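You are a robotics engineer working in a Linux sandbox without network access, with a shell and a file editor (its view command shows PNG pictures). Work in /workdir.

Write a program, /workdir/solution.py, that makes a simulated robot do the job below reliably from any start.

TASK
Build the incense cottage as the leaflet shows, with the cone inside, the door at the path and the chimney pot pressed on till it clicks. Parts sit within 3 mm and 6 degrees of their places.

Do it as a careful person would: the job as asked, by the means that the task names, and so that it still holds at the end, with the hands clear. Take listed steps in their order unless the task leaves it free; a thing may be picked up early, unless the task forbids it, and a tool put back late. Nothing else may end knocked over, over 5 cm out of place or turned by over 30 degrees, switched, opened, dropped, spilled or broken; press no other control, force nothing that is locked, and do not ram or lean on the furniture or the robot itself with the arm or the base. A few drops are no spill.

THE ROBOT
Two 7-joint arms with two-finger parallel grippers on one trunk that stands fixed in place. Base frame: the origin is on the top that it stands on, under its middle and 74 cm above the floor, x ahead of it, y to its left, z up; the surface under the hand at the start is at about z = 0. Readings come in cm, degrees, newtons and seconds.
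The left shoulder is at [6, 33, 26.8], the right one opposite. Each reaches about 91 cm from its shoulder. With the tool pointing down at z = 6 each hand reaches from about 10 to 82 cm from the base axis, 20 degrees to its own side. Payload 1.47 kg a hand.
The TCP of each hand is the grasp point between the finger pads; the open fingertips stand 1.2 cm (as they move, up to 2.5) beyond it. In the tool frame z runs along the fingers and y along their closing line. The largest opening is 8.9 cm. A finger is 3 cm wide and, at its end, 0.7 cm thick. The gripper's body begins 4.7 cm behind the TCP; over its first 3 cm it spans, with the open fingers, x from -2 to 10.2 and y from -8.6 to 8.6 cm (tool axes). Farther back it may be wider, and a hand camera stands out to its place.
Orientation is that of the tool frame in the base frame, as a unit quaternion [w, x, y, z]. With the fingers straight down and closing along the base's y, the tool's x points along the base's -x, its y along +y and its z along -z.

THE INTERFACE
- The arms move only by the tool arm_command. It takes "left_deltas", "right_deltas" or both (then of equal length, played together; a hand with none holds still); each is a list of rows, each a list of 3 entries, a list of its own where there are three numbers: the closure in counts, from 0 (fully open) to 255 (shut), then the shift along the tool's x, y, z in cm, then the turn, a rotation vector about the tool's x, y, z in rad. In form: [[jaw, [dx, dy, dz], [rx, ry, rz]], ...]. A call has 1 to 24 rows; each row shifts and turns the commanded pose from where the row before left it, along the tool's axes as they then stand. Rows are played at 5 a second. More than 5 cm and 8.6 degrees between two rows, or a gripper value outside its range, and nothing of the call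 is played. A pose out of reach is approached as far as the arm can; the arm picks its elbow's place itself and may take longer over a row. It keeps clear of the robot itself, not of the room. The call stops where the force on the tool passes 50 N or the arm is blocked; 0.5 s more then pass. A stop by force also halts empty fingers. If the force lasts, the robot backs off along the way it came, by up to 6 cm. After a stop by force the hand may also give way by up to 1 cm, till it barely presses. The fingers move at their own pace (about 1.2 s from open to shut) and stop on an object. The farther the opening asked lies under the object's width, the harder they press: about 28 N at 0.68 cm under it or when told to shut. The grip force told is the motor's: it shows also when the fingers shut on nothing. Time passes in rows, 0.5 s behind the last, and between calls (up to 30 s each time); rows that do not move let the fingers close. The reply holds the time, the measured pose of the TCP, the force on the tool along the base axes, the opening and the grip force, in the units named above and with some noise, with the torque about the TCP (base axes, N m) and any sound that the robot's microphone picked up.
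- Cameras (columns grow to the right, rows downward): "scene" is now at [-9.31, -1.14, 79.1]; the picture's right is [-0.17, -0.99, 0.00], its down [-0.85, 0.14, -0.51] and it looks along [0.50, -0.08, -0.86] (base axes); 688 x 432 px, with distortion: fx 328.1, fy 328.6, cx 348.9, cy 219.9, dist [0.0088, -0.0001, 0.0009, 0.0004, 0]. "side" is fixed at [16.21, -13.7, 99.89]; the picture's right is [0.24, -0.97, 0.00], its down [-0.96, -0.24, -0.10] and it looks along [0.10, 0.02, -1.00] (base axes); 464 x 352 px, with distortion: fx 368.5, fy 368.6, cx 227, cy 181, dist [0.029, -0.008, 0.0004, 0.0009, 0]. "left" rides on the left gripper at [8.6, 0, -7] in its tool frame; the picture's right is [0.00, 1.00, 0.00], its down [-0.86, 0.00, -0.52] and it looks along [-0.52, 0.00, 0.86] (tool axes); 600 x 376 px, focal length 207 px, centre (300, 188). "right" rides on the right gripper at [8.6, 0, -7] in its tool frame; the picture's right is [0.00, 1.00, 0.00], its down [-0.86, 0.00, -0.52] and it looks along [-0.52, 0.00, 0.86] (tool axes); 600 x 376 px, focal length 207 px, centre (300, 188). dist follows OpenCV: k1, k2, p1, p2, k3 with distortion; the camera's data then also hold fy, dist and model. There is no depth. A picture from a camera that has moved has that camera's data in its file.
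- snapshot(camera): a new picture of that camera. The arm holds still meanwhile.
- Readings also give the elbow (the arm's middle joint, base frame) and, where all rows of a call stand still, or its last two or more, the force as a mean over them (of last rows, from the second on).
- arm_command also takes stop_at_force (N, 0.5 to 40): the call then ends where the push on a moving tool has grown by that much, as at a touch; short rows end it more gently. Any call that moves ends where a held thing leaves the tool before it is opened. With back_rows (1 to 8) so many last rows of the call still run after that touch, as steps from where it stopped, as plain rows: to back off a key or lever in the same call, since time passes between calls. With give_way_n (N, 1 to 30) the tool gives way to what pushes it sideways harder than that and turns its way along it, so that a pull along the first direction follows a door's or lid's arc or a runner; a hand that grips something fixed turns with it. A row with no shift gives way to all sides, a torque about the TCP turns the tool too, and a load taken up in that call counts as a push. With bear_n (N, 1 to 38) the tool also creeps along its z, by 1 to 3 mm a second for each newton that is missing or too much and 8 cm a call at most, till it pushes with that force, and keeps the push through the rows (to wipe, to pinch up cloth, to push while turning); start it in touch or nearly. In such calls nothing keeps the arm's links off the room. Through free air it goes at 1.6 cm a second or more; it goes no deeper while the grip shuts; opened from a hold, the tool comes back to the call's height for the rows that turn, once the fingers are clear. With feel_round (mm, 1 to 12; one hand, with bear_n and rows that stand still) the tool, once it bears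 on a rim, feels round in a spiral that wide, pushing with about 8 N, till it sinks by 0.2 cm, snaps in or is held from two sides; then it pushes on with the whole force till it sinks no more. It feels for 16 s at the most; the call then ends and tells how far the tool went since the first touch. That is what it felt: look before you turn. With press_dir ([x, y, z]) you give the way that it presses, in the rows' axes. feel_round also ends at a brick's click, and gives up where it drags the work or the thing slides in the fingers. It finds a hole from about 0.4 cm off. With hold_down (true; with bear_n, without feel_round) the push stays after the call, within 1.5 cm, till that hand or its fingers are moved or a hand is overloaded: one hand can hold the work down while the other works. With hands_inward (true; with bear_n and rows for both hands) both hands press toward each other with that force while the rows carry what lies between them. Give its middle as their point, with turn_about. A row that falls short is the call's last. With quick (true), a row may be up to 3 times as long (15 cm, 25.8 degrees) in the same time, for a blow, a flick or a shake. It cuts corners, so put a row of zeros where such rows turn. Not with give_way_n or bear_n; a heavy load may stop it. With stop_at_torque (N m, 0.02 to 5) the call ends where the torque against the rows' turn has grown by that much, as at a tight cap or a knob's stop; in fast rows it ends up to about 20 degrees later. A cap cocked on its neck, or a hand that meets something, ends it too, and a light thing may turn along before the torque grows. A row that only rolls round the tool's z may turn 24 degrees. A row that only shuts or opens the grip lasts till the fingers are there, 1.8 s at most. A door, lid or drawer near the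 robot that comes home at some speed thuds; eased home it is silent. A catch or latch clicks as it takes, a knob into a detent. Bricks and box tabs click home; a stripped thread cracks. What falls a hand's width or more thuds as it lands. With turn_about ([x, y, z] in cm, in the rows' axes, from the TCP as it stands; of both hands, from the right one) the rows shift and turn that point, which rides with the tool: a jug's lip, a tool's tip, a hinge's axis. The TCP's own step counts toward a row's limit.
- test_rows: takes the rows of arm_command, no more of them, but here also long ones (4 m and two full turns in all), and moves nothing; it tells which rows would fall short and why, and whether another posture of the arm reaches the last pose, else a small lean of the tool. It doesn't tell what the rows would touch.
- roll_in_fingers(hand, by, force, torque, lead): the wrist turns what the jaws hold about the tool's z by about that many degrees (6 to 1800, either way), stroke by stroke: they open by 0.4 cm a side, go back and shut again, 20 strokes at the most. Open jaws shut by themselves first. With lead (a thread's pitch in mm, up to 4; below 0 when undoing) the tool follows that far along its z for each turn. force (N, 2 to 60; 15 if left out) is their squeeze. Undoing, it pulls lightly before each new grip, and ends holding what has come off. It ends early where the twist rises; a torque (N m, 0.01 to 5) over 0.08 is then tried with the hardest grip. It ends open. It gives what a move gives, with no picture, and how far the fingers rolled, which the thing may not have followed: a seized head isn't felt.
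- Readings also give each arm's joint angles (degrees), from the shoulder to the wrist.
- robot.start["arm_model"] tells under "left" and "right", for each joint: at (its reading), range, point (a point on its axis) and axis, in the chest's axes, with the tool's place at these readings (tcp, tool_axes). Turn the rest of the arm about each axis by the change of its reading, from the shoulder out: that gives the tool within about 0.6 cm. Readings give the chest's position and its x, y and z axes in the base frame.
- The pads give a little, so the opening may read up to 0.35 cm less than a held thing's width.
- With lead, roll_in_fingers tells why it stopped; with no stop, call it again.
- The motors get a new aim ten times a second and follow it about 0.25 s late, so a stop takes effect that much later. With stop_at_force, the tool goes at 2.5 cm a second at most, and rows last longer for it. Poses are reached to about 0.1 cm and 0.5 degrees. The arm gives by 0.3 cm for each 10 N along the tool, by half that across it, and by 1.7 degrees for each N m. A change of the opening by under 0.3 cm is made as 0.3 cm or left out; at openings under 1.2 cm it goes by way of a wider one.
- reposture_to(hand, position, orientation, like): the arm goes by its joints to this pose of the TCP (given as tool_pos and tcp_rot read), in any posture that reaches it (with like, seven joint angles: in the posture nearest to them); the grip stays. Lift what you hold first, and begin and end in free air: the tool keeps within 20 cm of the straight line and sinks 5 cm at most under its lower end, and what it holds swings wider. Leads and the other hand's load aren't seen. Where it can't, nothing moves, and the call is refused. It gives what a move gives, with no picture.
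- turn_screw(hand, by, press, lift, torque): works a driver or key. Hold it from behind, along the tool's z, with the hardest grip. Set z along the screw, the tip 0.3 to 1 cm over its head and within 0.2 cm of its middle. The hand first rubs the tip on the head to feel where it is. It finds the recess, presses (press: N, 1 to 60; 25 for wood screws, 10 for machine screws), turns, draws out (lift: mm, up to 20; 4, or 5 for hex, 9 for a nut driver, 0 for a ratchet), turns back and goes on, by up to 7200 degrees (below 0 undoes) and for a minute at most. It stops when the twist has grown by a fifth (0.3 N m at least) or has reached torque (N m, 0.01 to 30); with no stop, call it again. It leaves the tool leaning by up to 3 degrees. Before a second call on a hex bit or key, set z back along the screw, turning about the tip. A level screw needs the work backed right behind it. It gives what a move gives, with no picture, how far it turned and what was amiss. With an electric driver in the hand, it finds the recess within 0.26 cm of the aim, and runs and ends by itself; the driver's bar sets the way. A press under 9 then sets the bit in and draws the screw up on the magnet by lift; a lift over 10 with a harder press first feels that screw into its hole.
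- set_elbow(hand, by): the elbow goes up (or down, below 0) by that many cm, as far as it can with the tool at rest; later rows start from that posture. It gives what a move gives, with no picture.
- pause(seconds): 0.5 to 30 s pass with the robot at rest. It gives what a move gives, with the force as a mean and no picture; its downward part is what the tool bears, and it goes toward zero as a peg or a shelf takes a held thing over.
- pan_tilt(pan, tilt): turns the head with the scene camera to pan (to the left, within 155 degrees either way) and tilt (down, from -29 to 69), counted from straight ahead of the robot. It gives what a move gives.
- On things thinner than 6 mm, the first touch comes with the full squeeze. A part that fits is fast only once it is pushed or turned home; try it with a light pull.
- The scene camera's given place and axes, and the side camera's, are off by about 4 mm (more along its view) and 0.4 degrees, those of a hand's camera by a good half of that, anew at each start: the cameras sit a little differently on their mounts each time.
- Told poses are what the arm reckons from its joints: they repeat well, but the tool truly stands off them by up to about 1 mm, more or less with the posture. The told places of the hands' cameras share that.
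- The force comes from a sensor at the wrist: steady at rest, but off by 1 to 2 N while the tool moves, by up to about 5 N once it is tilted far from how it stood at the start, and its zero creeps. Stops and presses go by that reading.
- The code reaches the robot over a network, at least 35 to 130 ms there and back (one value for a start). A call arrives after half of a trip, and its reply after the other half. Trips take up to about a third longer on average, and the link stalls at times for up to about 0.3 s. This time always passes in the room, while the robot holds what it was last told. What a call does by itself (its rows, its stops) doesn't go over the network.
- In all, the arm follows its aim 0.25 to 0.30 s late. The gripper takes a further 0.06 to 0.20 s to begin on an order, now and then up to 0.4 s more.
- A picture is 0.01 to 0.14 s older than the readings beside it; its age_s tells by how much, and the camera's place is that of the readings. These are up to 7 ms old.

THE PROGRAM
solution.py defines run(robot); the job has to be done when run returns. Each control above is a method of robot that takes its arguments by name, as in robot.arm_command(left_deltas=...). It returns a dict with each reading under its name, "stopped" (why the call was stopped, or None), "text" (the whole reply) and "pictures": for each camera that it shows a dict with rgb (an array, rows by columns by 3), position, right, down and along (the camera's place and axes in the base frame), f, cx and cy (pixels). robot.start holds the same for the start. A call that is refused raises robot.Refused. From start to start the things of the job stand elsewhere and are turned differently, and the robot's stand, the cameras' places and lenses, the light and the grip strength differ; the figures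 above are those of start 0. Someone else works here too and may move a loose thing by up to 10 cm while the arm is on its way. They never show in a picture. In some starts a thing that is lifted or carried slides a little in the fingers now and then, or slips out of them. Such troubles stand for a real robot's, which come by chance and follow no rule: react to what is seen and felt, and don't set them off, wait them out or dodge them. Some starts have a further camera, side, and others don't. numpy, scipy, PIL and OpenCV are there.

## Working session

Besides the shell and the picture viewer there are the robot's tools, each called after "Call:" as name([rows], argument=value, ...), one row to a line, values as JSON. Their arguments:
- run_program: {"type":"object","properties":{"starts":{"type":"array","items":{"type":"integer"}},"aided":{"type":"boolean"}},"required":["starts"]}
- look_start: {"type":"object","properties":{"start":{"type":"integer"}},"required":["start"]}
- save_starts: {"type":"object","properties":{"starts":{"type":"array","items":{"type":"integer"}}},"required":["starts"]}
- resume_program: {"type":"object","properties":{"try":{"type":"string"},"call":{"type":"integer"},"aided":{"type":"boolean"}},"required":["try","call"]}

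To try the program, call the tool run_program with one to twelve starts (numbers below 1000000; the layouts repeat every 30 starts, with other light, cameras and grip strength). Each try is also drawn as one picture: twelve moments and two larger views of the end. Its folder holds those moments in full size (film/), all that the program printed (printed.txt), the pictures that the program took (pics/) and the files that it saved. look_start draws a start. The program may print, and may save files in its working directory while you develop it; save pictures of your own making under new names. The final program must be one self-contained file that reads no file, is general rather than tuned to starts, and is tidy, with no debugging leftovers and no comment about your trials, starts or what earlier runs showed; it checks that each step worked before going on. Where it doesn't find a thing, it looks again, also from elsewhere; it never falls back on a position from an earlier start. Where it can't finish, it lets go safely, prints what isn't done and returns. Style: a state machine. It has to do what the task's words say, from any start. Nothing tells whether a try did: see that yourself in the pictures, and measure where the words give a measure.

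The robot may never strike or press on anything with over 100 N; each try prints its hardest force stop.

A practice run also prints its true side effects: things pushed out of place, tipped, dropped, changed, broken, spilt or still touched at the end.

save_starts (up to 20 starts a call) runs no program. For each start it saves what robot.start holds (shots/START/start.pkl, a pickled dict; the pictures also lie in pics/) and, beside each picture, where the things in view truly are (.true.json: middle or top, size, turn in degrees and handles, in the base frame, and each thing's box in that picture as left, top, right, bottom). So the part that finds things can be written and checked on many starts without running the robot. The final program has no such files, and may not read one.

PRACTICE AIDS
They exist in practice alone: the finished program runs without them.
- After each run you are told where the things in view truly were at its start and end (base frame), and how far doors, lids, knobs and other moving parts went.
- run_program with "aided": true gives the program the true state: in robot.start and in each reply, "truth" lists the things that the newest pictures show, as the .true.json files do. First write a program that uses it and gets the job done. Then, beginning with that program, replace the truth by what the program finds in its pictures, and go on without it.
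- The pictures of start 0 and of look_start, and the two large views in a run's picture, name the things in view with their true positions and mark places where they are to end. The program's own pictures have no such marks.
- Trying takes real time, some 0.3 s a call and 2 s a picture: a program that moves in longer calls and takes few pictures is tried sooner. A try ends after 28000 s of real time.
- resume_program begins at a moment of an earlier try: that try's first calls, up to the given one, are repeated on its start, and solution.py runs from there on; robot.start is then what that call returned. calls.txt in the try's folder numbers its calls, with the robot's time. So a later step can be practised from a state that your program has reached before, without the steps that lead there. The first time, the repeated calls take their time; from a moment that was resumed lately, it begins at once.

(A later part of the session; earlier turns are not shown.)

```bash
            pale = pale + (picture.at(picture.colour("pale"), pixels) * picture.shows(pixels)).sum(axis=1)
            seen = seen + picture.shows(pixels).sum(axis=1)
        beyond = np.flatnonzero(pale > 0.4 * seen + 1)
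        self.leaflet_foot = xs[beyond[0]] if len(beyond) else xs[-1]
E
cat > src/f_plan.py <<'E'


# ------------------------------------------------------------------ planning

ROOMY = 2.0
PAD = 3.0

# Where a lying part can be gripped: across what width, at what height of it, and its half thickness there.
EDGE_HOLDS = {WINDOW_WALL: [(8.4, 4.3, 0.45)], DOOR_WALL: [(8.4, 4.3, 0.45)], END_WALL: [(8.0, 4.3, 0.45)],
              TALL_FIR: [(3.6, 2.95, 0.45), (2.55, 5.9, 0.45)], SHORT_FIR: [(2.8, 1.95, 0.45), (2.0, 3.9, 0.45)],
              CUP: [(2.76, 0, 1.3)], CONE: [(1.3, 0, 0.55)], POT: [(2.35, 0, 1.1)], ROOF: [(2.6, 6.2, 1.0)]}


def gap(shape, at, other, other_at):
    """About how far two things are apart, up to ROOMY."""
    least = ROOMY
    if norm(carry(at, shape.middle) - carry(other_at, other.middle)) < shape.radius + other.radius + ROOMY:
        for a, b, a_in_b in ((shape, other, inverse(other_at) @ at), (other, shape, inverse(at) @ other_at)):
            points = carry(a_in_b, a.skin)
            near = ((points > b.corners.min(axis=0) - ROOMY) & (points < b.corners.max(axis=0) + ROOMY)).all(axis=1)
            least = b.depth(points[near]).min(initial=least)
    return least


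class Grasp:
    """A way to hold a part: the tool's pose in the part's frame, and the opening with which it comes and goes.

    The tool is tilted about its closing line; the pads' front edges cross the part's axis at a height, and that
    far from their lower corner. A righting grasp takes a lying part with the pads' other corner, to stand it up.
    """

    def __init__(self, part, spin, tilt, width, height, from_corner, righting=False):
        self.width, self.righting = width, righting
        self.opening = min(FULL_OPENING, width + (1.6 if part.period == ROUND else 2.0))
        axes = spin[:3, :3] @ DOWN @ rot(Y, tilt)
        tip = np.array([-np.sign(axes[2, 0]) * (PAD / 2 - from_corner), 0, tip_reach(width)])
        self.tool = pose(height * Z - axes @ tip, axes)


def plain_grasps(part):
    for tilt in (0, 15, -15, 30, -30, 45, -45):
        slope = abs(np.sin(np.radians(tilt)))
        from_corner = min(PAD / 2, 0.2 / max(slope, 0.01))
        for spin in part.spins({ROUND: 20, 180: 90 if part.shape is ROOF else 180}[part.period]):
            yield Grasp(part, spin, tilt, part.width, part.tips + from_corner * slope, from_corner)


def righting_grasps(part):
    if part.period == ROUND:
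        level = [yaw_of(pose(turn=np.outer(part.at[2, :3], X)))]
    else:
        level = [90] if part.shape in TABS else [0, 90]
    for (width, height, half), angle in itertools.product(EDGE_HOLDS[part.shape], (22, 30, 37, 45, 53, 60, 68)):
        sin, cos = np.sin(np.radians(angle)), np.cos(np.radians(angle))
        beyond = min(PAD / 2, (half - 0.12) / cos)
        for yaw, half_turn, sign in itertools.product(level, (0, 180), (1, -1)):
            yield Grasp(part, flat(0, 0, 0, yaw + half_turn), sign * angle, width,
                        max(height, PAD * sin + 0.15) - beyond * sin, PAD - beyond, True)


Plan = collections.namedtuple("Plan", "cost arm grasp seat spin")


class Planner:
    """Chooses hand, grasp and seat for a part, and ways that keep clear of the things on the bench."""

    def __init__(self, bench):
        self.bench = bench

    def crowding(self, tool, grasp, part, at):
        """A cost for how near the hand comes to other things; it may come close to those that the part touches."""
        shape, cost = hand(grasp.opening), 0
        if carry(tool, hand(grasp.width).corners)[:, 2].min() < -0.05:
            return np.inf
        for other, other_at in self.bench.obstacles(part) + ROBOT:
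            room = gap(shape, tool, other, other_at)
            if room < ROOMY:
                touched = gap(part.shape, at, other, other_at) < 0.15
                if room < (0.03 if touched else 0.25):
                    return np.inf
                cost += 0 if touched and other in (BASE, CUP, ROOF, *RACKS) else 2 * (ROOMY - room) ** 2
        return cost + sum(max(0, -gap(shape, tool, *zone)) for zone in self.bench.unknown())

    def way(self, arm, start, goal, opening, load=None, from_here=True):
        """Poses from start to goal: up, across at the least height that is clear, and down.

        A load is a part and the tool's pose in its frame.
        """
        moving = [(hand(opening), pose())] + ([(load[0].shape, inverse(load[1]))] if load else [])
        obstacles = self.bench.obstacles(*(load[:1] if load else ())) + self.bench.unknown() + [(TABLE, pose())]
        lowest = max(start[2, 3], goal[2, 3])
        for z in np.arange(lowest, max(lowest, 36) + 1, 1.5):
            across = [at_height(start, z)] + arm.arc(at_height(start, z), at_height(goal, z), from_here)
            if all(gap(shape, tool @ in_tool, *obstacle) > 1.2
                   for tool in across for shape, in_tool in moving for obstacle in obstacles):
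                break
        return across + [goal]

    def stands(self, part):
        """Seats where a part can stand for a while: free slots in the racks, or free places on the table."""
        if part.shape in TABS:
            seats = [Seat(rack, pose((0, y, RACK_TOP))) for rack in self.bench.racks if rack.at is not None
                     for y, length in RACKS[rack.shape] if length > TABS[part.shape]]
            return [seat for seat in seats if all(gap(part.shape, seat.at, *other) > 1 for other in self.bench.known(part, seat.host))]
        return self.free_places(part, pose())

    def free_places(self, part, rest):
        """Seats on the table in this rest, well away from other things, the nearest first."""
        seats = [Seat(self.bench.table, shifted(rest, (x, y, 0))) for x in range(14, 50, 3) for y in range(-42, 16, 3)]
        others = self.bench.obstacles(part) + self.bench.unknown() + ROBOT
        seats = [seat for seat in seats if all(shape.depth(carry(inverse(at), seat.at[:3, 3] + Z)) > part.shape.radius + 2.5
                                               for shape, at in others)]
        return sorted(seats, key=lambda seat: norm(seat.at[:3, 3] - part.at[:3, 3]))

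    def best_end(self, arm, part, grasp, seats):
        """The cheapest way to set the part down with this grasp, or None."""
        def spins(seat):
            if seat.host is not self.bench.table:
                return part.spins(20 if part.period == ROUND else None)
            return [inverse(seat.local) @ pose(seat.local[:3, 3], rot(Z, yaw) @ seat.local[:3, :3]) for yaw in range(0, 360, 30)]

        ends = sorted((Plan(arm.strain(seat.at @ spin @ grasp.tool), arm, grasp, seat, spin)
                       for seat in seats for spin in spins(seat)), key=first)
        best = None
        for end in ends:
            if best and (best.cost < end.cost + 0.5 or end.cost > 2):
                break
            at = end.seat.at @ end.spin
            cost = end.cost + self.crowding(at @ grasp.tool, grasp, part, at)
            if cost < (best.cost if best else np.inf):
                best = end._replace(cost=cost)
        return best

    def plans(self, arms, working, part, grasps, seats):
        """Workable plans to bring the part to one of the seats, the cheapest first."""
        picks = [(arm.strain(tool) + (between(tool[:3, 2], -Z) / (25 if grasp.righting else 12)) ** 2
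                  + (0 if arm is working else 6), arm, grasp, tool)
                 for grasp in grasps for tool in [part.at @ grasp.tool] for arm in arms if tool[2, 2] < -0.25]
        plans = []
        for cost, arm, grasp, tool in sorted(picks, key=first):
            if len(plans) >= 12 and cost > plans[11].cost:
                break
            cost += self.crowding(tool, grasp, part, part.at)
            end = cost < np.inf and self.best_end(arm, part, grasp, seats)
            if end:
                plans = sorted(plans + [end._replace(cost=cost + end.cost)], key=first)
        return plans[:20]

    def choices(self, arms, working, part):
        """Plans for a part: straight to its seat; else, to stand it up; else, to lay an upturned one on its side."""
        yield from self.plans(arms, working, part, plain_grasps(part), [part.seat])
        grasps = [*plain_grasps(part), *righting_grasps(part)]
        yield from self.plans(arms, working, part, grasps, self.stands(part)[:12])
E
cat > src/g_task.py <<'E'


# ------------------------------------------------------------------- the job

HIGH = 33.0
SEATED = 0.3

# How a held part may be off, along the pads, across them and upward.
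FIRM = (0.003, 0.1, 0.003, 0.001, 0.001, 0.01)
SLID = (0.003, 0.1, 0.5, 0.001, 0.001, 0.01)
SWUNG = (0.5, 0.1, 0.5, 0.003, 0.15, 0.01)

# Where a part is tried next when it meets a rim, along its length and across it.
OFFSETS = [(0, 0), (0.15, 0), (-0.15, 0), (0, 0.15), (0, -0.15), (0.32, 0), (-0.32, 0), (0.5, 0), (-0.5, 0)]


def raised(at, by):
    return shifted(at, by * Z)


class Builder:
    """The state machine. Each state is a method that does one step, checks it, and gives the next state."""

    def __init__(self, robot):
        self.link = Link(robot)
        self.arms = [Arm(self.link, "right"), Arm(self.link, "left")]
        self.arm = self.arms[0]
        self.bench = Bench()
        self.planner = Planner(self.bench)
        self.pictures = []
        self.part = self.grasp = self.seat = self.spin = self.in_hand = None
        self.holding = self.clicked = False
        self.tries = collections.Counter()

    def run(self):
        state = self.make_room
        while state:
            state = state()

    # ---- helpers

    def again(self, step, limit):
        """Count a try of this step for the present part; gives whether it is still allowed."""
        self.tries[self.part, step] += 1
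        return self.tries[self.part, step] <= limit

    def way_to(self, goal):
        load = (self.part, self.in_hand) if self.holding else None
        return self.planner.way(self.arm, self.arm.aim, goal, self.arm.opening, load)

    def travel(self, goal):
        """Gives whether the hand got there."""
        stopped = self.arm.follow(self.way_to(goal), settle=True)
        distance, angle = apart(self.arm.tool, goal)
        if stopped or distance > 0.6 or angle > 3:
            log("TRAVEL FAILED", stopped, distance, angle)
            self.arm.aim = self.arm.tool
            return False
        return True

    def park(self, arm):
        start, goal = at_height(arm.aim, max(HIGH, arm.aim[2, 3])), pose((34, 50 * arm.side, HIGH))
        goal[:3, :3] = pointing_down(180 + 30 * arm.side)
        arm.follow([start] + arm.arc(start, goal))

    def views_round(self, point, height, rolls=(50, 135, 220, 305)):
        """Tool poses for a look down at a point, from several sides."""
        x, y, _ = point - self.arm.shoulder
        turns = [pointing_down(np.degrees(np.arctan2(y, x)) + roll)
                 for roll in sorted(rolls, reverse=self.arm.polar(self.arm.aim)[3] > 180)]
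        views = [at_height(pose(point - 3 * turn[:, 0], turn), height) for turn in turns]
        return [self.planner.lifted_clear(view, self.arm.opening) for view in views]

    @staticmethod
    def high_views():
        return [pose((x, y, HIGH), pointing_down(yaw)) for x, y, yaw in
                ((40, -12, 180), (36, -38, 150), (34, 8, 220), (34, -22, 100), (34, -2, 270))]

    def look_from(self, views):
        """Pictures from those of the views that the arm can take up."""
        for view in views:
            if self.arm.reaches(thin_way(self.way_to(view))) and self.travel(view):
                yield self.arm.look()

    def rise(self, at):
        """How far over its grasp the fingers are clear of the part at this pose."""
        tips = carry(at @ self.grasp.tool, hand(self.grasp.opening, False).corners)[:, 2].min()
        return carry(at, self.part.shape.corners)[:, 2].max() - tips + 2.5

    def measure(self, pictures):
        """Fit the part anew. Gives how far it is from where it was thought, or None if it is not there."""
        part, before = self.part, self.part.at
        if not self.bench.refit(part, pictures):
            return None
        if part.period == ROUND:
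            part.at = pose(part.at[:3, 3], turn_onto(before[:3, 2], part.at[:3, 2]) @ before[:3, :3])
        return apart(before, part.at)[0]

    def still_holds(self):
        self.holding = self.arm.opening > self.grasp.width - 0.55
        return self.holding

    def place(self):
        """The tool's pose with the held part in its seat."""
        return self.seat.at @ self.spin @ self.in_hand

    def pad_axes(self):
        """Axes along the pads, across them, and upward."""
        across = unit(self.arm.tool[:3, 1] * (1, 1, 0))
        return np.column_stack([np.cross(across, Z), across, Z])

    def over_seat(self, picture):
        """The evidence for the part being in or just over its seat, its pose, and how far it is from the seat."""
        goal = self.seat.at @ self.spin
        score, at = judge([picture], self.part.shape, [raised(goal, z) for z in (0, 0.4, 0.85)],
                          self.bench.known(self.part), (0.1, 0.1, 0.5, 1e-4, 1e-4, 0.03))
        log("over seat", round(score, 2), (self.pad_axes().T @ (at[:3, 3] - goal[:3, 3])).round(2))
        return score, at, apart(at, goal)[0]

    # ---- states: getting to know the bench

    def make_room(self):
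        """Lift both hands, and put the idle one aside."""
        for arm in self.arms:
            arm.follow([at_height(arm.aim, max(HIGH, arm.aim[2, 3]))])
        self.park(self.arms[1])
        return self.find_base

    def find_base(self):
        """Look down on the bench, from one place after another, till the base shows."""
        base = self.bench.base
        for picture in self.look_from(self.high_views()):
            self.bench.move(base, None)
            self.bench.find(base, [picture])
            if base.at is not None:
                return self.calibrate
        return self.give_up("the base was not found")

    def calibrate(self):
        """Look at the base from four sides, to learn how the working hand's camera sits."""
        arm, base = self.arm, self.bench.base
        pictures = list(self.look_from(self.views_round(base.at[:3, 3], 17)))
        others = self.bench.known(base)
        if len(pictures) > 2:
            at = calibrate(arm.camera, pictures, base.at, others)
            score = min(evidence([picture], BASE, at, others) or 0 for picture in pictures)
            log("calibrated", arm.name, arm.camera.correction.round(3), arm.camera.grey.round(), round(score, 2))
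            if score > FOUND:
                self.bench.move(base, at)
                self.pictures = pictures
                return self.survey
        arm.camera = Camera()
        return self.find_base if self.again("calibrate", 3) else self.give_up("the camera could not be calibrated")

    def survey(self):
        """Look over the bench and bring what is known up to date; look from more places while a thing is missing."""
        bench, pictures, held = self.bench, self.pictures, self.part if self.holding else None
        last_seen = self.arm.tool[:3, 3]
        if held:
            held.at = None
        else:
            self.arm.follow([at_height(self.arm.aim, max(22, self.arm.aim[2, 3]))])
            self.arm.set_opening(FULL_OPENING)
        for views in (self.high_views()[:3], self.high_views()[3:], self.views_round(last_seen, 22)):
            pictures += self.look_from(views)
            if not pictures:
                continue
            if bench.leaflet_foot is None:
                bench.find_leaflet(pictures)
            bench.update(pictures, held)
            for part in bench.parts:
                if part.at is None and part is not held and bench.base.at is not None and self.part:
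                    bench.find_fallen(part, pictures)
            if all(thing.at is not None or thing is held for thing in [bench.base, *bench.parts]):
                break
        self.pictures = []
        if bench.base.at is None:
            return self.give_up("the base was not found")
        return self.carry if held else self.choose

    # ---- states: fetching a part

    def choose(self):
        """Take up the next part in the leaflet's order."""
        self.part = next((part for part in self.bench.parts if not part.placed), None)
        if self.part is None:
            return self.inspect
        if not self.again("choose", 10):
            return self.give_up(f"the {self.part.name} could not be put in place")
        if self.part.at is None:
            return self.survey if self.again("survey", 2) else self.give_up(f"the {self.part.name} was not found")
        return self.plan if self.part.upright else self.examine

    def examine(self):
        """Look at a part that has fallen from close by, to learn just how it lies."""
        part = self.part
        middle = carry(part.at, part.shape.middle)
        pictures = list(self.look_from(self.views_round(middle, middle[2] + 12)))
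        guesses = [part.at @ flip for flip in part.flips()]
        score, at = judge(pictures, part.shape, guesses if pictures else [], self.bench.known(part), ANYHOW)
        log("examined", round(score, 2), at is not None and (at[:3, 3].round(2), between(at[:3, 2], Z)))
        part.at, self.pictures = at if score > FOUND else None, pictures
        return self.survey if part.at is None else self.plan

    def plan(self):
        """Choose a hand, a grasp and a seat such that the arm reaches both where the part is and where it goes."""
        part = self.part
        for cost, arm, self.grasp, self.seat, self.spin in self.planner.choices(self.arms, self.arm, part):
            pick, place = part.at @ self.grasp.tool, self.seat.at @ self.spin @ self.grasp.tool
            over, load = raised(pick, self.rise(part.at)), (part, self.grasp.tool)
            there = self.planner.way(arm, arm.aim, over, self.grasp.opening)
            back = self.planner.way(arm, over, raised(place, self.seat.clear), self.grasp.width, load, False)
            ok = arm.reaches(thin_way(there) + [pick] + thin_way(back) + [place])
            log("option", arm.name, round(cost, 1), self.seat.host.name, "tilts", round(between(pick[:3, 2], -Z)), round(between(place[:3, 2], -Z)), "rolls", arm.polar(pick)[3].round(), arm.polar(place)[3].round(), ok)
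            if ok:
                return self.approach if arm is self.arm else functools.partial(self.change_hands, arm)
        return self.give_up(f"no hand reaches the {part.name}")

    def change_hands(self, arm):
        self.park(self.arm)
        self.arm, self.pictures = arm, []
        return self.approach if arm.camera.calibrated else self.calibrate

    def approach(self):
        """Hover over the part and measure it from there."""
        part, arm = self.part, self.arm
        if not self.travel(raised(part.at @ self.grasp.tool, max(7, self.rise(part.at)))):
            return self.choose
        arm.set_opening(self.grasp.opening)
        self.pictures = ([] if part.upright else self.pictures) + [arm.look()]
        moved = self.measure(self.pictures)
        if moved is None:
            part.at, self.pictures = None, []
            return self.survey
        return self.take if moved < 0.6 else self.choose

    def take(self):
        """Go down round the part, measure it once more, grip it and lift it."""
        part, arm = self.part, self.arm
        pick = part.at @ self.grasp.tool
        over = raised(pick, self.rise(part.at))
        arm.follow([at_height(pick, arm.aim[2, 3]), raised(over, -1.5)], step=1.5)
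        stopped = arm.follow([pick], step=0.4, settle=True, stop_at_force=6)
        moved = None if stopped else self.measure(self.pictures + [arm.look()])
        self.pictures = []
        if moved is not None and moved < 0.5:
            pick = part.at @ self.grasp.tool
            if apart(pick, arm.tool)[0] > 0.12:
                arm.follow([pick], step=0.2, settle=True, stop_at_force=6)
            self.in_hand = inverse(part.at) @ arm.tool
            arm.set_opening(0)
            log("gripped", arm.opening, arm.reading("ft_force"), (inverse(self.in_hand) @ self.grasp.tool)[:3, 3].round(3))
            if -0.45 < arm.opening - self.grasp.width < 0.25:
                self.holding = True
                self.tries[part, "insert"] = 0
                arm.follow([raised(arm.aim, 1.5)], step=0.5)
                return self.carry
            arm.set_opening(self.grasp.opening)
        log("TAKE FAILED", stopped, moved)
        arm.follow([over])
        return self.survey

    def carry(self):
        """Bring the part to just over its seat."""
        if not self.still_holds():
            return self.lost
        arrived = self.seat.host.at is not None and self.travel(raised(self.place(), self.seat.clear))
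        if not self.still_holds():
            return self.lost
        if arrived:
            return self.align
        return self.survey if self.again("carry", 3) else self.give_up(f"the {self.part.name} could not be brought over")

    def lost(self):
        """The part has slipped out: let it come to rest, then look for it."""
        log("LOST", self.part.name, self.arm.tool[:3, 3])
        self.part.at = None
        self.link.call("pause", seconds=2)
        return self.survey

    # ---- states: fitting a part

    def align(self):
        """Measure the seat, and how the part sits in the fingers."""
        part, bench = self.part, self.bench
        picture = self.arm.look()
        part.at = picture.tool @ inverse(self.in_hand)
        hosts = [bench.base, self.seat.host] if self.seat is part.seat else [self.seat.host]
        if not all(host is bench.table or bench.refit(host, [picture]) for host in dict.fromkeys(hosts)):
            return self.survey if self.again("align", 3) else self.give_up(f"the seat of the {part.name} is not seen")
        axes = self.pad_axes()
        slides = [raised(part.at, -z) for z in (0, 0.35, 0.7, 1.1)]
        fits = [judge([picture], part.shape, guesses, (), sigma, axes)
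                for guesses, sigma in (([part.at], FIRM), (slides, SLID), (slides, SWUNG))]
        for score, held in fits:
            log("in hand", round(score, 2), (axes.T @ (carry(held, part.shape.middle) - carry(part.at, part.shape.middle))).round(2),
                np.degrees(axes.T @ rotvec(held[:3, :3] @ part.at[:3, :3].T)).round(1))
        doubts = (0, 0.04, 0 if self.grasp.righting else 0.15)
        held = max(((score - doubt, at) for (score, at), doubt in zip(fits, doubts)), key=first)[1]
        self.in_hand = inverse(held) @ picture.tool
        return self.insert

    def insert(self):
        """Lower the part till it touches, and feel whether it went in."""
        part, arm, seat = self.part, self.arm, self.seat
        place = shifted(self.place(), seat.at[:3, :3] @ (*OFFSETS[self.tries[part, "insert"]], 0))
        beside = shifted(place, seat.at[:3, :3] @ seat.aside)
        self.link.heard.clear()
        arm.follow([raised(beside, seat.clear)], step=1, settle=True)
        stopped = (arm.follow([raised(beside, 1.6), raised(place, 1.6)], step=0.25, stop_at_force=4)
                   or arm.follow([raised(place, -0.7)], step=0.16, stop_at_force=8))
        short = arm.tool[2, 3] - place[2, 3]
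        log("insert", bool(stopped), "short", round(short, 2), (self.pad_axes().T @ (arm.tool[:3, 3] - place[:3, 3])).round(2), self.link.heard)
        if not self.still_holds():
            return self.lost
        if abs(short) < SEATED or seat.host is self.bench.table:
            return self.release
        return self.settle if short < 2 else self.retry

    def settle(self):
        """The part stopped high: it has slid in the fingers, or is caught. Let a plate find its way in, and look."""
        arm = self.arm
        loosen = self.part.shape in TABS and not self.grasp.righting
        if loosen:
            arm.set_opening(self.grasp.width + 0.4)
        score, at, distance = self.over_seat(arm.look())
        if score > STILL_THERE and distance < SEATED:
            return self.release
        if loosen:
            arm.set_opening(0)
        return self.retry

    def retry(self):
        """Lift the part off, to try a little aside."""
        self.arm.follow([at_height(self.arm.aim, self.place()[2, 3] + self.seat.clear)], step=1, settle=True)
        if not self.still_holds():
            return self.lost
        return self.align if self.again("insert", len(OFFSETS) - 1) else self.give_up(f"the {self.part.name} does not go in")

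    def release(self):
        """Let go, draw back, and see that the part stands in its seat."""
        part, arm, seat = self.part, self.arm, self.seat
        arm.set_opening(self.grasp.opening)
        self.holding, part.at = False, seat.at @ self.spin
        arm.follow([raised(arm.aim, self.rise(part.at))], step=1.5, settle=True)
        picture = arm.look()
        if seat is not part.seat:
            return self.choose if self.bench.refit(part, [picture]) else self.survey
        self.bench.refit(self.bench.base, [picture])
        score, part.at, distance = self.over_seat(picture)
        if score < STILL_THERE:
            part.at = None
        elif distance < SEATED:
            part.placed, part.at = True, seat.at
            if part.shape is POT and "snap" not in self.link.heard:
                return self.press
        return self.choose

    def press(self):
        """Press the pot on with the shut fingertips, harder and harder, till it clicks."""
        part, arm = self.part, self.arm
        top = pose(carry(part.at, (POT.corners[:, 2].max() + tip_reach(0)) * Z), pointing_down(yaw_and_lean(arm.aim)[0]))
        arm.follow([raised(top, 2.5)])
        arm.set_opening(0)
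        arm.follow([raised(top, 0.7)], step=1, settle=True)
        self.link.heard.clear()
        idle = arm.force
        arm.follow([raised(top, -0.5)], step=0.12, stop_at_force=3)
        touch = arm.tool
        while not self.link.heard and (arm.force - idle)[2] < 40 and arm.aim[2, 3] > top[2, 3] - 3.5:
            drift = (arm.tool - touch)[:3, 3] * (1, 1, 0)
            stopped = arm.follow([shifted(arm.aim, -0.2 * Z - 0.7 * drift)], step=0.1)
            log("press", (arm.tool - top)[:3, 3].round(2), arm.force - idle, self.link.heard)
            if stopped:
                break
        clicked = "snap" in self.link.heard
        arm.follow([at_height(top, arm.aim[2, 3] + 1.5), raised(top, 3)], step=0.5, settle=True)
        if clicked:
            return self.choose
        return self.press if self.again("press", 2) else self.give_up("the chimney pot did not click")

    # ---- states: the end

    def inspect(self):
        """Look at the cottage from two sides; a part that is not in its place is fitted anew."""
        bench = self.bench
        self.arm.follow([at_height(self.arm.aim, 24)])
        self.arm.set_opening(FULL_OPENING)
        pictures = list(self.look_from(self.views_round(bench.base.at[:3, 3], 24, (90, 180, 270))))
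        if not pictures or not bench.refit(bench.base, pictures):
            return self.survey if self.again("inspect", 2) else self.give_up("the cottage could not be looked over")
        for part in bench.parts[2:]:
            seen = bench.refit(part, pictures)
            if seen is False or apart(part.at, part.seat.at)[0] > SEATED:
                log("INSPECT", part.name, seen)
                part.placed = False
                bench.move(part, part.at if seen else None)
        return self.finish if all(part.placed for part in bench.parts) else self.choose

    def give_up(self, why):
        """Set down what is held, and say what is left undone."""
        arm = self.arm
        if self.holding:
            self.part.at = arm.tool @ inverse(self.in_hand)
            for seat in self.planner.free_places(self.part, pose(turn=self.part.at[:3, :3]))[:10]:
                over = raised(seat.at @ self.in_hand, self.part.shape.radius + 1)
                if arm.reaches(thin_way(self.way_to(over))) and self.travel(over):
                    break
            arm.follow([at_height(arm.aim, 0)], step=0.4, stop_at_force=5)
            arm.set_opening(self.grasp.opening)
        left = [part.name for part in self.bench.parts if not part.placed]
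        print(f"Not done: {why}." + (f" Not in place: {', '.join(left)}." if left else ""))
        return self.finish

    def finish(self):
        self.arm.follow([at_height(self.arm.aim, max(HIGH, self.arm.aim[2, 3]))])
        return None


def run(robot):
    Builder(robot).run()
E
python3 - <<'E'
def sub(p,a,b,n=1):
    s=open(p).read(); assert a in s,(p,a); open(p,'w').write(s.replace(a,b))
sub('/workdir/src/a_geom.py','''def apart(a, b):''','''def turn_onto(a, b):
    """The least turn that takes one direction to another."""
    return rot(unit(np.cross(a, b)), between(a, b))


def first(entry):
    return entry[0]


def apart(a, b):''')
sub('/workdir/src/c_vision.py','def fit(pictures, shape, at, others=(), sigma=STANDING, reaches=WIDE, axes=None):','def fit(pictures, shape, at, others=(), sigma=STANDING, axes=None):')
sub('/workdir/src/c_vision.py','adjust(scene, sigma, reaches)[0])','adjust(scene, sigma, (7, 4.5, 2.5, 1.5, 1.5))[0])')
sub('/workdir/src/c_vision.py','NEAR, WIDE = (2.5, 1.5, 1.5), (7, 4.5, 2.5, 1.5, 1.5)\n','')
sub('/workdir/src/d_motion.py','''    """The robot, and its latest readings."""''','''    """The robot, its latest readings, and the sounds that it has heard."""''')
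sub('/workdir/src/d_motion.py','''robot, robot.start
''','''robot, robot.start
        self.heard = []
''')
sub('/workdir/src/d_motion.py','''        return self.readings
''','''        self.heard += re.findall("[a-z]+", str(self.readings.get("heard") or ""))
        return self.readings
''')
sub('/workdir/src/a_geom.py','import itertools\n','import itertools\nimport re\n')
sub('/workdir/src/d_motion.py','''    def rows(self''','''    @property
    def force(self):
        return np.array(self.reading("ft_force"))

    def rows(self''')
sub('/workdir/src/d_motion.py','''        for first in range(0, len(rows), 24):
            stopped = self.play(rows[first:first + 24], **options)["stopped"]''','''        for k in range(0, len(rows), 24):
            stopped = self.play(rows[k:k + 24], **options)["stopped"]''')
sub('/workdir/src/f_plan.py','''    def stands(self''','''    def lifted_clear(self, tool, opening):
        """The tool's pose, raised till the hand is well clear of all things."""
        while any(gap(hand(opening), tool, *obstacle) < ROOMY for obstacle in self.bench.obstacles()):
            tool = shifted(tool, 1.5 * Z)
        return tool

    def stands(self''')
E
cat > dev/footer.py <<'E'


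# ---- development only
import pickle as _pickle, time as _time, traceback as _tb, base64 as _b64
_REC, _CK, _B, _LOG, _NOTE = [], [], [None], [], []
DROPS = {}
def log(*a):
    line = " ".join(str(x) for x in a); _LOG.append("    " + line)
    if line[:3].isupper(): _NOTE.append("%d:%s" % (len(_CK) - 1, line[:44]))
def _show(at): return '(%.2f %.2f %.2f yaw %.1f tilt %.1f)'%(*at[:3,3],yaw_of(at),between(at[:3,2],Z))
class _Robot:
    def __init__(s, robot): s.r, s.n, s.start, s.Refused = robot, 0, robot.start, robot.Refused
    def __getattr__(s, name):
        def call(**a):
            s.n += 1
            r = s.last = getattr(s.r, name)(**a)
            if r.get("heard"): log("heard", r["heard"]); _NOTE.append(str(r["heard"]))
            st = r.get("stopped")
            if st and "as much as" not in st: log("STOP", st.split("):")[-1][:90])
            return r
        return call
_look = Arm.look
def _look2(self):
    p = _look(self); b = _B[0]; r = self.link.robot.last; data = dict(r["pictures"][self.name]); data["rgb"] = np.asarray(data["rgb"], np.uint8)
    _REC.append(dict(data=data, tool=self.tool, opening=self.opening, arm=self.name, state=b.state_name, part=b.part and b.part.name, ck=len(_CK) - 1,
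                     correction=self.camera.correction.copy(), grey=self.camera.grey.copy(), calibrated=self.camera.calibrated, truth=r.get("truth"),
                     in_hand=b.in_hand, things=[(t.name, None if t.at is None else t.at.copy(), getattr(t, "placed", None)) for t in b.bench.things]))
    key = b.part and {"outer end wall": "end wall", "inner end wall": "end wall", "roof": "cottage roof"}.get(b.part.name, b.part.name)
    tr = sorted([t for t in (r.get("truth") or []) if t["name"] == key], key=lambda t: norm(np.array(t["centre"]) - self.tool[:3, 3]))
    log("picture", len(_REC) - 1, *[(t["centre"], t["yaw"], t["tilt"], "in tool", carry(inverse(self.tool), t["centre"]).round(2).tolist()) for t in tr[:1]])
    return p
Arm.look = _look2
def _save(b):
    T = b.bench.things + [b.bench.table]
    return dict(call=b.link.robot.n, state=b.state_name, things=[(None if t.at is None else t.at.tolist(), getattr(t, "placed", None)) for t in b.bench.things], foot=b.bench.leaflet_foot and float(b.bench.leaflet_foot),
                arms=[(a.aim.tolist(), a.jaw, a.camera.correction.tolist(), a.camera.grey.tolist(), a.camera.calibrated) for a in b.arms], arm=b.arms.index(b.arm),
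                part=b.part and T.index(b.part), grasp=b.grasp and {k: np.asarray(v).tolist() for k, v in b.grasp.__dict__.items()},
                seat=b.seat and (b.part is not None and b.seat is b.part.seat, T.index(b.seat.host), b.seat.local.tolist()),
                spin=None if b.spin is None else b.spin.tolist(), in_hand=None if b.in_hand is None else b.in_hand.tolist(), holding=bool(b.holding))
def _restore(b, c):
    A = lambda v: None if v is None else np.array(v); T = b.bench.things + [b.bench.table]
    for t, (at, placed) in zip(T, c["things"]):
        t.at = A(at)
        if placed is not None: t.placed = placed
    b.bench.leaflet_foot = c["foot"]
    for a, (aim, a.jaw, co, gr, a.camera.calibrated) in zip(b.arms, c["arms"]): a.aim, a.camera.correction, a.camera.grey = A(aim), A(co), A(gr)
    b.arm = b.arms[c["arm"]]; b.part = c["part"] and T[c["part"]]; b.spin, b.in_hand, b.holding = A(c["spin"]), A(c["in_hand"]), c["holding"]
    if c["grasp"]: b.grasp = Grasp.__new__(Grasp); b.grasp.__dict__.update(c["grasp"], tool=A(c["grasp"]["tool"]))
    if c["seat"]: b.seat = b.part.seat if c["seat"][0] else Seat(T[c["seat"][1]], A(c["seat"][2]))
    b.link.robot.n = c["call"]
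    return getattr(b, c["state"])
RESUME, HOOK = None, None
def run(robot):
    robot = _Robot(robot)
    if RESUME: robot.start = robot.pause(seconds=0.5)
    b = _B[0] = Builder(robot); t0 = _time.time()
    state = _restore(b, RESUME) if RESUME else b.make_room
    robot.n += bool(RESUME)
    trace = []
    try:
        while state:
            b.state_name = getattr(state, "__name__", None) or state.func.__name__
            _CK.append(_save(b))
            _LOG.append("#%d %.0fs/%.0f/%.0f %s %s %s" % (len(_CK) - 1, b.link.readings["time_s"], _time.time() - t0, _time.process_time(), b.state_name, b.part and b.part.name, b.arm.name))
            if b.state_name in ("survey", "settle", "retry", "examine", "change_hands") and b.part: _NOTE.append("%d:%s %s" % (len(_CK) - 1, b.state_name, b.part.name[:9]))
            state = HOOK(b, state) if HOOK else state()
            if b.state_name == "survey":
                for t in b.bench.things:
                    if not getattr(t, "placed", False): log("   ", t.name, None if t.at is None else _show(t.at))
    except Exception:
        print("CRASH", _tb.format_exc()[-900:])
    finally:
        print("; ".join(_NOTE)[:900], "| cpu %.0f real %.0f" % (_time.process_time(), _time.time() - t0))
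        open("log.txt", "w").write("\n".join(_LOG) + "\n")
        _pickle.dump(_REC, open("rec.pkl", "wb")); _pickle.dump(_CK, open("ck.pkl", "wb"))
E
cat > dev/resume.py <<'E'
# usage: resume.py run checkpoint [extra.py]
import sys,glob,pickle,subprocess
run=glob.glob('/workdir/runs/%s*'%sys.argv[1])[0]; c=pickle.load(open(run+'/ck.pkl','rb'))[int(sys.argv[2])]
subprocess.run(['/workdir/build.sh']+sys.argv[3:])
open('/workdir/solution.py','a').write('\nRESUME = %r\n'%c)
print(run.split('/')[-1],'call',c['call'],c['state'])
E
./build.sh && python3 dev/t9.py "['013_start2','013_start5']"
```

```text
013_start2 5 16s base 0.05/0(0.98) rack 0.21/0(0.86) rack 0.14/0(0.65) burne 0.08/0(0.78) incen 0.09/0(0.99) two-w 0.07/0(0.91) outer 0.16/0(0.93) inner 0.19/0(0.88) door  0.15/0(0.93) roof 0.10/0(0.73) chimn 0.03/0(0.86) short 0.15/2(0.91) tall  0.06/1(0.93)
013_start5 5 17s base 0.06/0(0.99) rack 0.21/0(0.83) rack 0.10/0(0.69) burne 0.09/0(0.90) incen 0.03/0(1.00) two-w 0.11/0(0.89) outer 0.08/0(0.91) inner 0.10/0(0.90) door  0.11/0(0.91) roof 0.12/0(0.80) chimn 0.04/0(0.89) short 0.06/0(0.86) tall  0.11/1(0.91)
```

Call:
run_program(starts=[5,7,8,9], aided=true)

```text
start 5: the program ran to its end; ended at 414 s after 237 calls; force stops 0; side effects: none; picture: runs/016_start5/film.png
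truly, at the start (base frame, cm): cottage base middle [32.1, -12.4, 1.2], turned -88.0 degrees; door wall middle [27.4, 8.7, 4.9], turned -67.0 degrees; two-window wall middle [32.2, 10.7, 4.9], turned -67.0 degrees; end wall middle [33.2, -32.6, 4.9], turned -95.0 degrees; end wall middle [38.4, -33.0, 4.9], turned -95.0 degrees; tall fir middle [37.0, 12.8, 6.0], turned -67.0 degrees; short fir middle [28.0, -32.1, 4.5], turned -95.0 degrees; burner cup middle [48.9, 12.1, 1.1], turned -178.0 degrees; incense cone middle [46.4, -25.6, 1.7], turned 50.0 degrees; cottage roof middle [48.8, -6.4, 3.6], turned -105.0 degrees; chimney pot middle [51.3, -21.9, 1.3], turned 104.0 degrees; mould divider middle [40.4, -53.5, 4.7], turned -90.0 degrees; mould divider middle [35.8, -53.5, 4.7], turned -90.0 degrees; mould divider middle [31.2, -53.5, 4.7], turned -90.0 degrees; divider rack middle [33.5, -53.5, 1.0], turned -90.0 degrees; panel rack middle [33.2, -32.6, 1.0], turned -95.0 degrees
truly, at the end (base frame, cm): cottage base middle [32.1, -12.4, 1.2], turned -88.0 degrees; door wall middle [30.0, -9.3, 5.3], turned 92.0 degrees; two-window wall middle [37.0, -9.0, 5.3], turned 92.0 degrees; end wall middle [33.6, -13.9, 5.3], turned 2.0 degrees; end wall middle [33.3, -4.4, 5.3], turned -177.0 degrees; tall fir middle [36.4, -19.1, 6.4], turned -89.0 degrees; short fir middle [30.0, -20.1, 4.9], turned -89.0 degrees; burner cup middle [33.5, -9.2, 2.6], turned -179.0 degrees; incense cone middle [33.5, -9.1, 4.7], turned 66.0 degrees; cottage roof middle [33.4, -9.1, 12.0], turned 92.0 degrees; chimney pot middle [33.4, -9.1, 15.9], turned 14.0 degrees; vanity slab middle [36.0, 49.0, 1.0], turned -90.0 degrees; cotton jar middle [37.0, 32.5, 2.5], turned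 -90.0 degrees; panel rack middle [33.2, -32.6, 1.0], turned -95.0 degrees; toothbrush tumbler middle [47.0, 32.5, 3.9], turned -90.0 degrees; soap grid middle [26.5, 30.5, 1.1], turned -90.0 degrees
snap; 84:settle tall fir | cpu 35 real 399

start 7: the program ran to its end; ended at 483 s after 286 calls; force stops 0; side effects: none; picture: runs/016_start7/film.png
truly, at the start (base frame, cm): cottage base middle [36.0, -12.0, 1.2], turned -90.0 degrees; door wall middle [33.2, 6.8, 4.9], turned -68.0 degrees; two-window wall middle [38.0, 8.8, 4.9], turned -68.0 degrees; end wall middle [37.5, -31.8, 4.9], turned -103.0 degrees; end wall middle [42.6, -32.9, 4.9], turned -103.0 degrees; tall fir middle [42.8, 10.8, 6.0], turned -68.0 degrees; short fir middle [32.4, -30.6, 4.5], turned -103.0 degrees; burner cup middle [18.1, -29.4, 1.1], turned 53.0 degrees; incense cone middle [18.6, -16.3, 1.7], turned 137.0 degrees; cottage roof middle [50.5, -8.0, 3.6], turned -90.0 degrees; chimney pot middle [51.2, -25.8, 1.3], turned -76.0 degrees; mould divider middle [40.4, -53.5, 4.7], turned -90.0 degrees; mould divider middle [35.8, -53.5, 4.7], turned -90.0 degrees; mould divider middle [31.2, -53.5, 4.7], turned -90.0 degrees; divider rack middle [33.5, -53.5, 1.0], turned -90.0 degrees; mould divider middle [26.6, -53.5, 4.7], turned -90.0 degrees
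truly, at the end (base frame, cm): cottage base middle [36.0, -12.0, 1.2], turned -90.0 degrees; door wall middle [33.2, 6.8, 4.9], turned -68.0 degrees; two-window wall middle [38.0, 8.8, 4.9], turned -68.0 degrees; end wall middle [37.5, -31.8, 4.9], turned -103.0 degrees; end wall middle [42.6, -32.9, 4.9], turned -103.0 degrees; tall fir middle [42.8, 10.8, 6.0], turned -68.0 degrees; short fir middle [32.4, -30.6, 4.5], turned -103.0 degrees; burner cup middle [37.5, -8.8, 2.6], turned 110.0 degrees; incense cone middle [22.8, -8.7, 1.7], turned -135.0 degrees; cottage roof middle [50.5, -8.0, 3.6], turned -90.0 degrees; chimney pot middle [51.2, -25.8, 1.3], turned -76.0 degrees; vanity slab middle [36.0, 49.0, 1.0], turned -90.0 degrees; cotton jar middle [37.0, 32.5, 2.5], turned -90.0 degrees; toothbrush tumbler middle [47.0, 32.5, 3.9], turned -90.0 degrees; soap grid middle [26.5, 30.5, 1.1], turned -90.0 degrees; bathroom set leaflet middle [64.4, 49.0, 13.3], turned -90.0 degrees
Not done: the incense cone does not go in. Not in place: incense cone, two-window wall, outer end wall, inner end wall, door wall, roof, chimney pot, short fir, tall fir.
8:STOP  the held thing left the tool; the comm; 8:TRAVEL FAILED stopped in row 7 (right hand):; 9:LOST burner cup [ 28.31 -19.29   7.78]; 10:survey burner cu; 15:STOP  the held thing left the tool; the comm; 15:TRAVEL FAILED stopped in row 14 (right hand); 16:LOST burner cup [ 36.17 -10.3    7.65]; 17:survey burner cu; 19:examine burner cu; 20:survey burner cu; 22:examine burner cu; 26:STOP  the held thing left the tool; the comm; 26:TRAVEL FAILED stopped in row 13 (right hand); 27:LOST burner cup [ 35.41 -12.01   7.45]; 28:survey burner cu; 30:examine burner cu; 31:survey burner cu; 33:examine burner cu; 48:settle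 incense c; 49:retry incense c; 52:settle incense c; 53:retry incense c; 56:settle incense c; 57:retry incense c; 60:settle incense c; 61:retry incense c; 64:settle incense c; 65:retry incense c; 68:settle incense c; 69:retry incense c; 72:settle incense c; 73:retry incense c;  | cpu 78 real 425

start 8: the program ran to its end; ended at 483 s after 289 calls; force stops 0; side effects: none; picture: runs/016_start8/film.png
truly, at the start (base frame, cm): cottage base middle [30.5, -12.8, 1.2], turned 80.0 degrees; door wall middle [22.7, 10.6, 4.9], turned -104.0 degrees; two-window wall middle [27.8, 9.4, 4.9], turned -104.0 degrees; end wall middle [32.0, -33.8, 4.9], turned -86.0 degrees; end wall middle [37.2, -33.5, 4.9], turned -86.0 degrees; tall fir middle [32.9, 8.1, 6.0], turned -104.0 degrees; short fir middle [26.8, -34.2, 4.5], turned -86.0 degrees; burner cup middle [50.8, 6.7, 1.1], turned -164.0 degrees; incense cone middle [14.3, -13.3, 1.7], turned 155.0 degrees; cottage roof middle [50.0, -8.5, 3.6], turned -94.0 degrees; chimney pot middle [43.9, -20.4, 1.3], turned -163.0 degrees; mould divider middle [35.8, -53.5, 4.7], turned -90.0 degrees; cottage leaflet middle [64.9, -12.0, 13.3], turned -90.0 degrees; mould divider middle [40.4, -53.5, 4.7], turned -90.0 degrees; mould divider middle [31.2, -53.5, 4.7], turned -90.0 degrees; mould divider middle [26.6, -53.5, 4.7], turned -90.0 degrees
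truly, at the end (base frame, cm): cottage base middle [30.5, -12.8, 1.2], turned 80.0 degrees; door wall middle [32.1, -16.4, 5.3], turned -100.0 degrees; two-window wall middle [25.1, -15.1, 5.3], turned -100.0 degrees; end wall middle [27.8, -20.4, 5.3], turned 170.0 degrees; end wall middle [29.4, -11.1, 5.3], turned 170.0 degrees; tall fir middle [27.9, -5.4, 6.4], turned -100.0 degrees; short fir middle [34.4, -5.7, 4.9], turned 80.0 degrees; burner cup middle [28.7, -15.7, 2.6], turned -24.0 degrees; incense cone middle [28.8, -15.7, 4.7], turned 83.0 degrees; cottage roof middle [28.7, -15.6, 12.0], turned 80.0 degrees; chimney pot middle [28.7, -15.6, 15.9], turned -66.0 degrees; vanity slab middle [36.0, 49.0, 1.0], turned -90.0 degrees; cotton jar middle [37.0, 32.5, 2.5], turned -90.0 degrees; toothbrush tumbler middle [47.0, 32.5, 3.9], turned -90.0 degrees; wall rack middle [27.8, 9.4, 1.0], turned -104.0 degrees; soap grid middle [26.5, 30.5, 1.1], turned -90.0 degrees
19:settle incense c; 20:retry incense c; 23:settle incense c; 24:retry incense c; 27:settle incense c; 28:retry incense c; snap; 98:INSPECT tall fir True | cpu 38 real 472

start 9: the program ran to its end; ended at 209 s after 135 calls; force stops 0; side effects: none; picture: runs/016_start9/film.png
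truly, at the start (base frame, cm): cottage base middle [34.2, -10.8, 1.2], turned -92.0 degrees; door wall middle [26.6, 12.5, 4.9], turned -93.0 degrees; two-window wall middle [31.8, 12.2, 4.9], turned -93.0 degrees; end wall middle [27.6, -32.3, 4.9], turned -82.0 degrees; end wall middle [32.8, -31.5, 4.9], turned -82.0 degrees; tall fir middle [37.0, 11.8, 6.0], turned -93.0 degrees; short fir middle [22.5, -33.0, 4.5], turned -82.0 degrees; burner cup middle [20.2, -16.2, 1.1], turned 56.0 degrees; incense cone middle [15.4, -25.7, 1.7], turned -166.0 degrees; cottage roof middle [49.3, -11.2, 3.6], turned -103.0 degrees; chimney pot middle [49.1, -21.6, 1.3], turned -33.0 degrees; mould divider middle [31.2, -53.5, 4.7], turned -90.0 degrees; mould divider middle [35.8, -53.5, 4.7], turned -90.0 degrees; mould divider middle [26.6, -53.5, 4.7], turned -90.0 degrees; mould divider middle [40.4, -53.5, 4.7], turned -90.0 degrees; divider rack middle [33.5, -53.5, 1.0], turned -90.0 degrees
truly, at the end (base frame, cm): cottage base middle [34.2, -10.8, 1.2], turned -92.0 degrees; door wall middle [26.6, 12.5, 4.9], turned -93.0 degrees; two-window wall middle [31.8, 12.2, 4.9], turned -93.0 degrees; end wall middle [27.6, -32.3, 4.9], turned -82.0 degrees; end wall middle [32.8, -31.5, 4.9], turned -82.0 degrees; tall fir middle [37.0, 11.8, 6.0], turned -93.0 degrees; short fir middle [22.5, -33.0, 4.5], turned -82.0 degrees; burner cup middle [35.8, -7.5, 2.6], turned -33.0 degrees; incense cone middle [44.1, 3.4, 1.7], turned -170.0 degrees; cottage roof middle [49.3, -11.2, 3.6], turned -103.0 degrees; chimney pot middle [49.1, -21.6, 1.3], turned -33.0 degrees; vanity slab middle [36.0, 49.0, 1.0], turned -90.0 degrees; wall rack middle [31.8, 12.2, 1.0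], turned -93.0 degrees; cottage leaflet middle [64.9, -12.0, 13.3], turned -90.0 degrees; cotton jar middle [37.0, 32.5, 2.5], turned -90.0 degrees; toothbrush tumbler middle [47.0, 32.5, 3.9], turned -90.0 degrees
Not done: the incense cone does not go in. Not in place: incense cone, two-window wall, outer end wall, inner end wall, door wall, roof, chimney pot, short fir, tall fir.
19:settle incense c; 20:retry incense c; 23:settle incense c; 24:retry incense c; 27:settle incense c; 28:retry incense c; 31:settle incense c; 32:retry incense c; 35:settle incense c; 36:retry incense c; 39:settle incense c; 40:retry incense c; 43:settle incense c; 44:retry incense c; 47:settle incense c; 48:retry incense c; 51:settle incense c; 52:retry incense c | cpu 34 real 226
```

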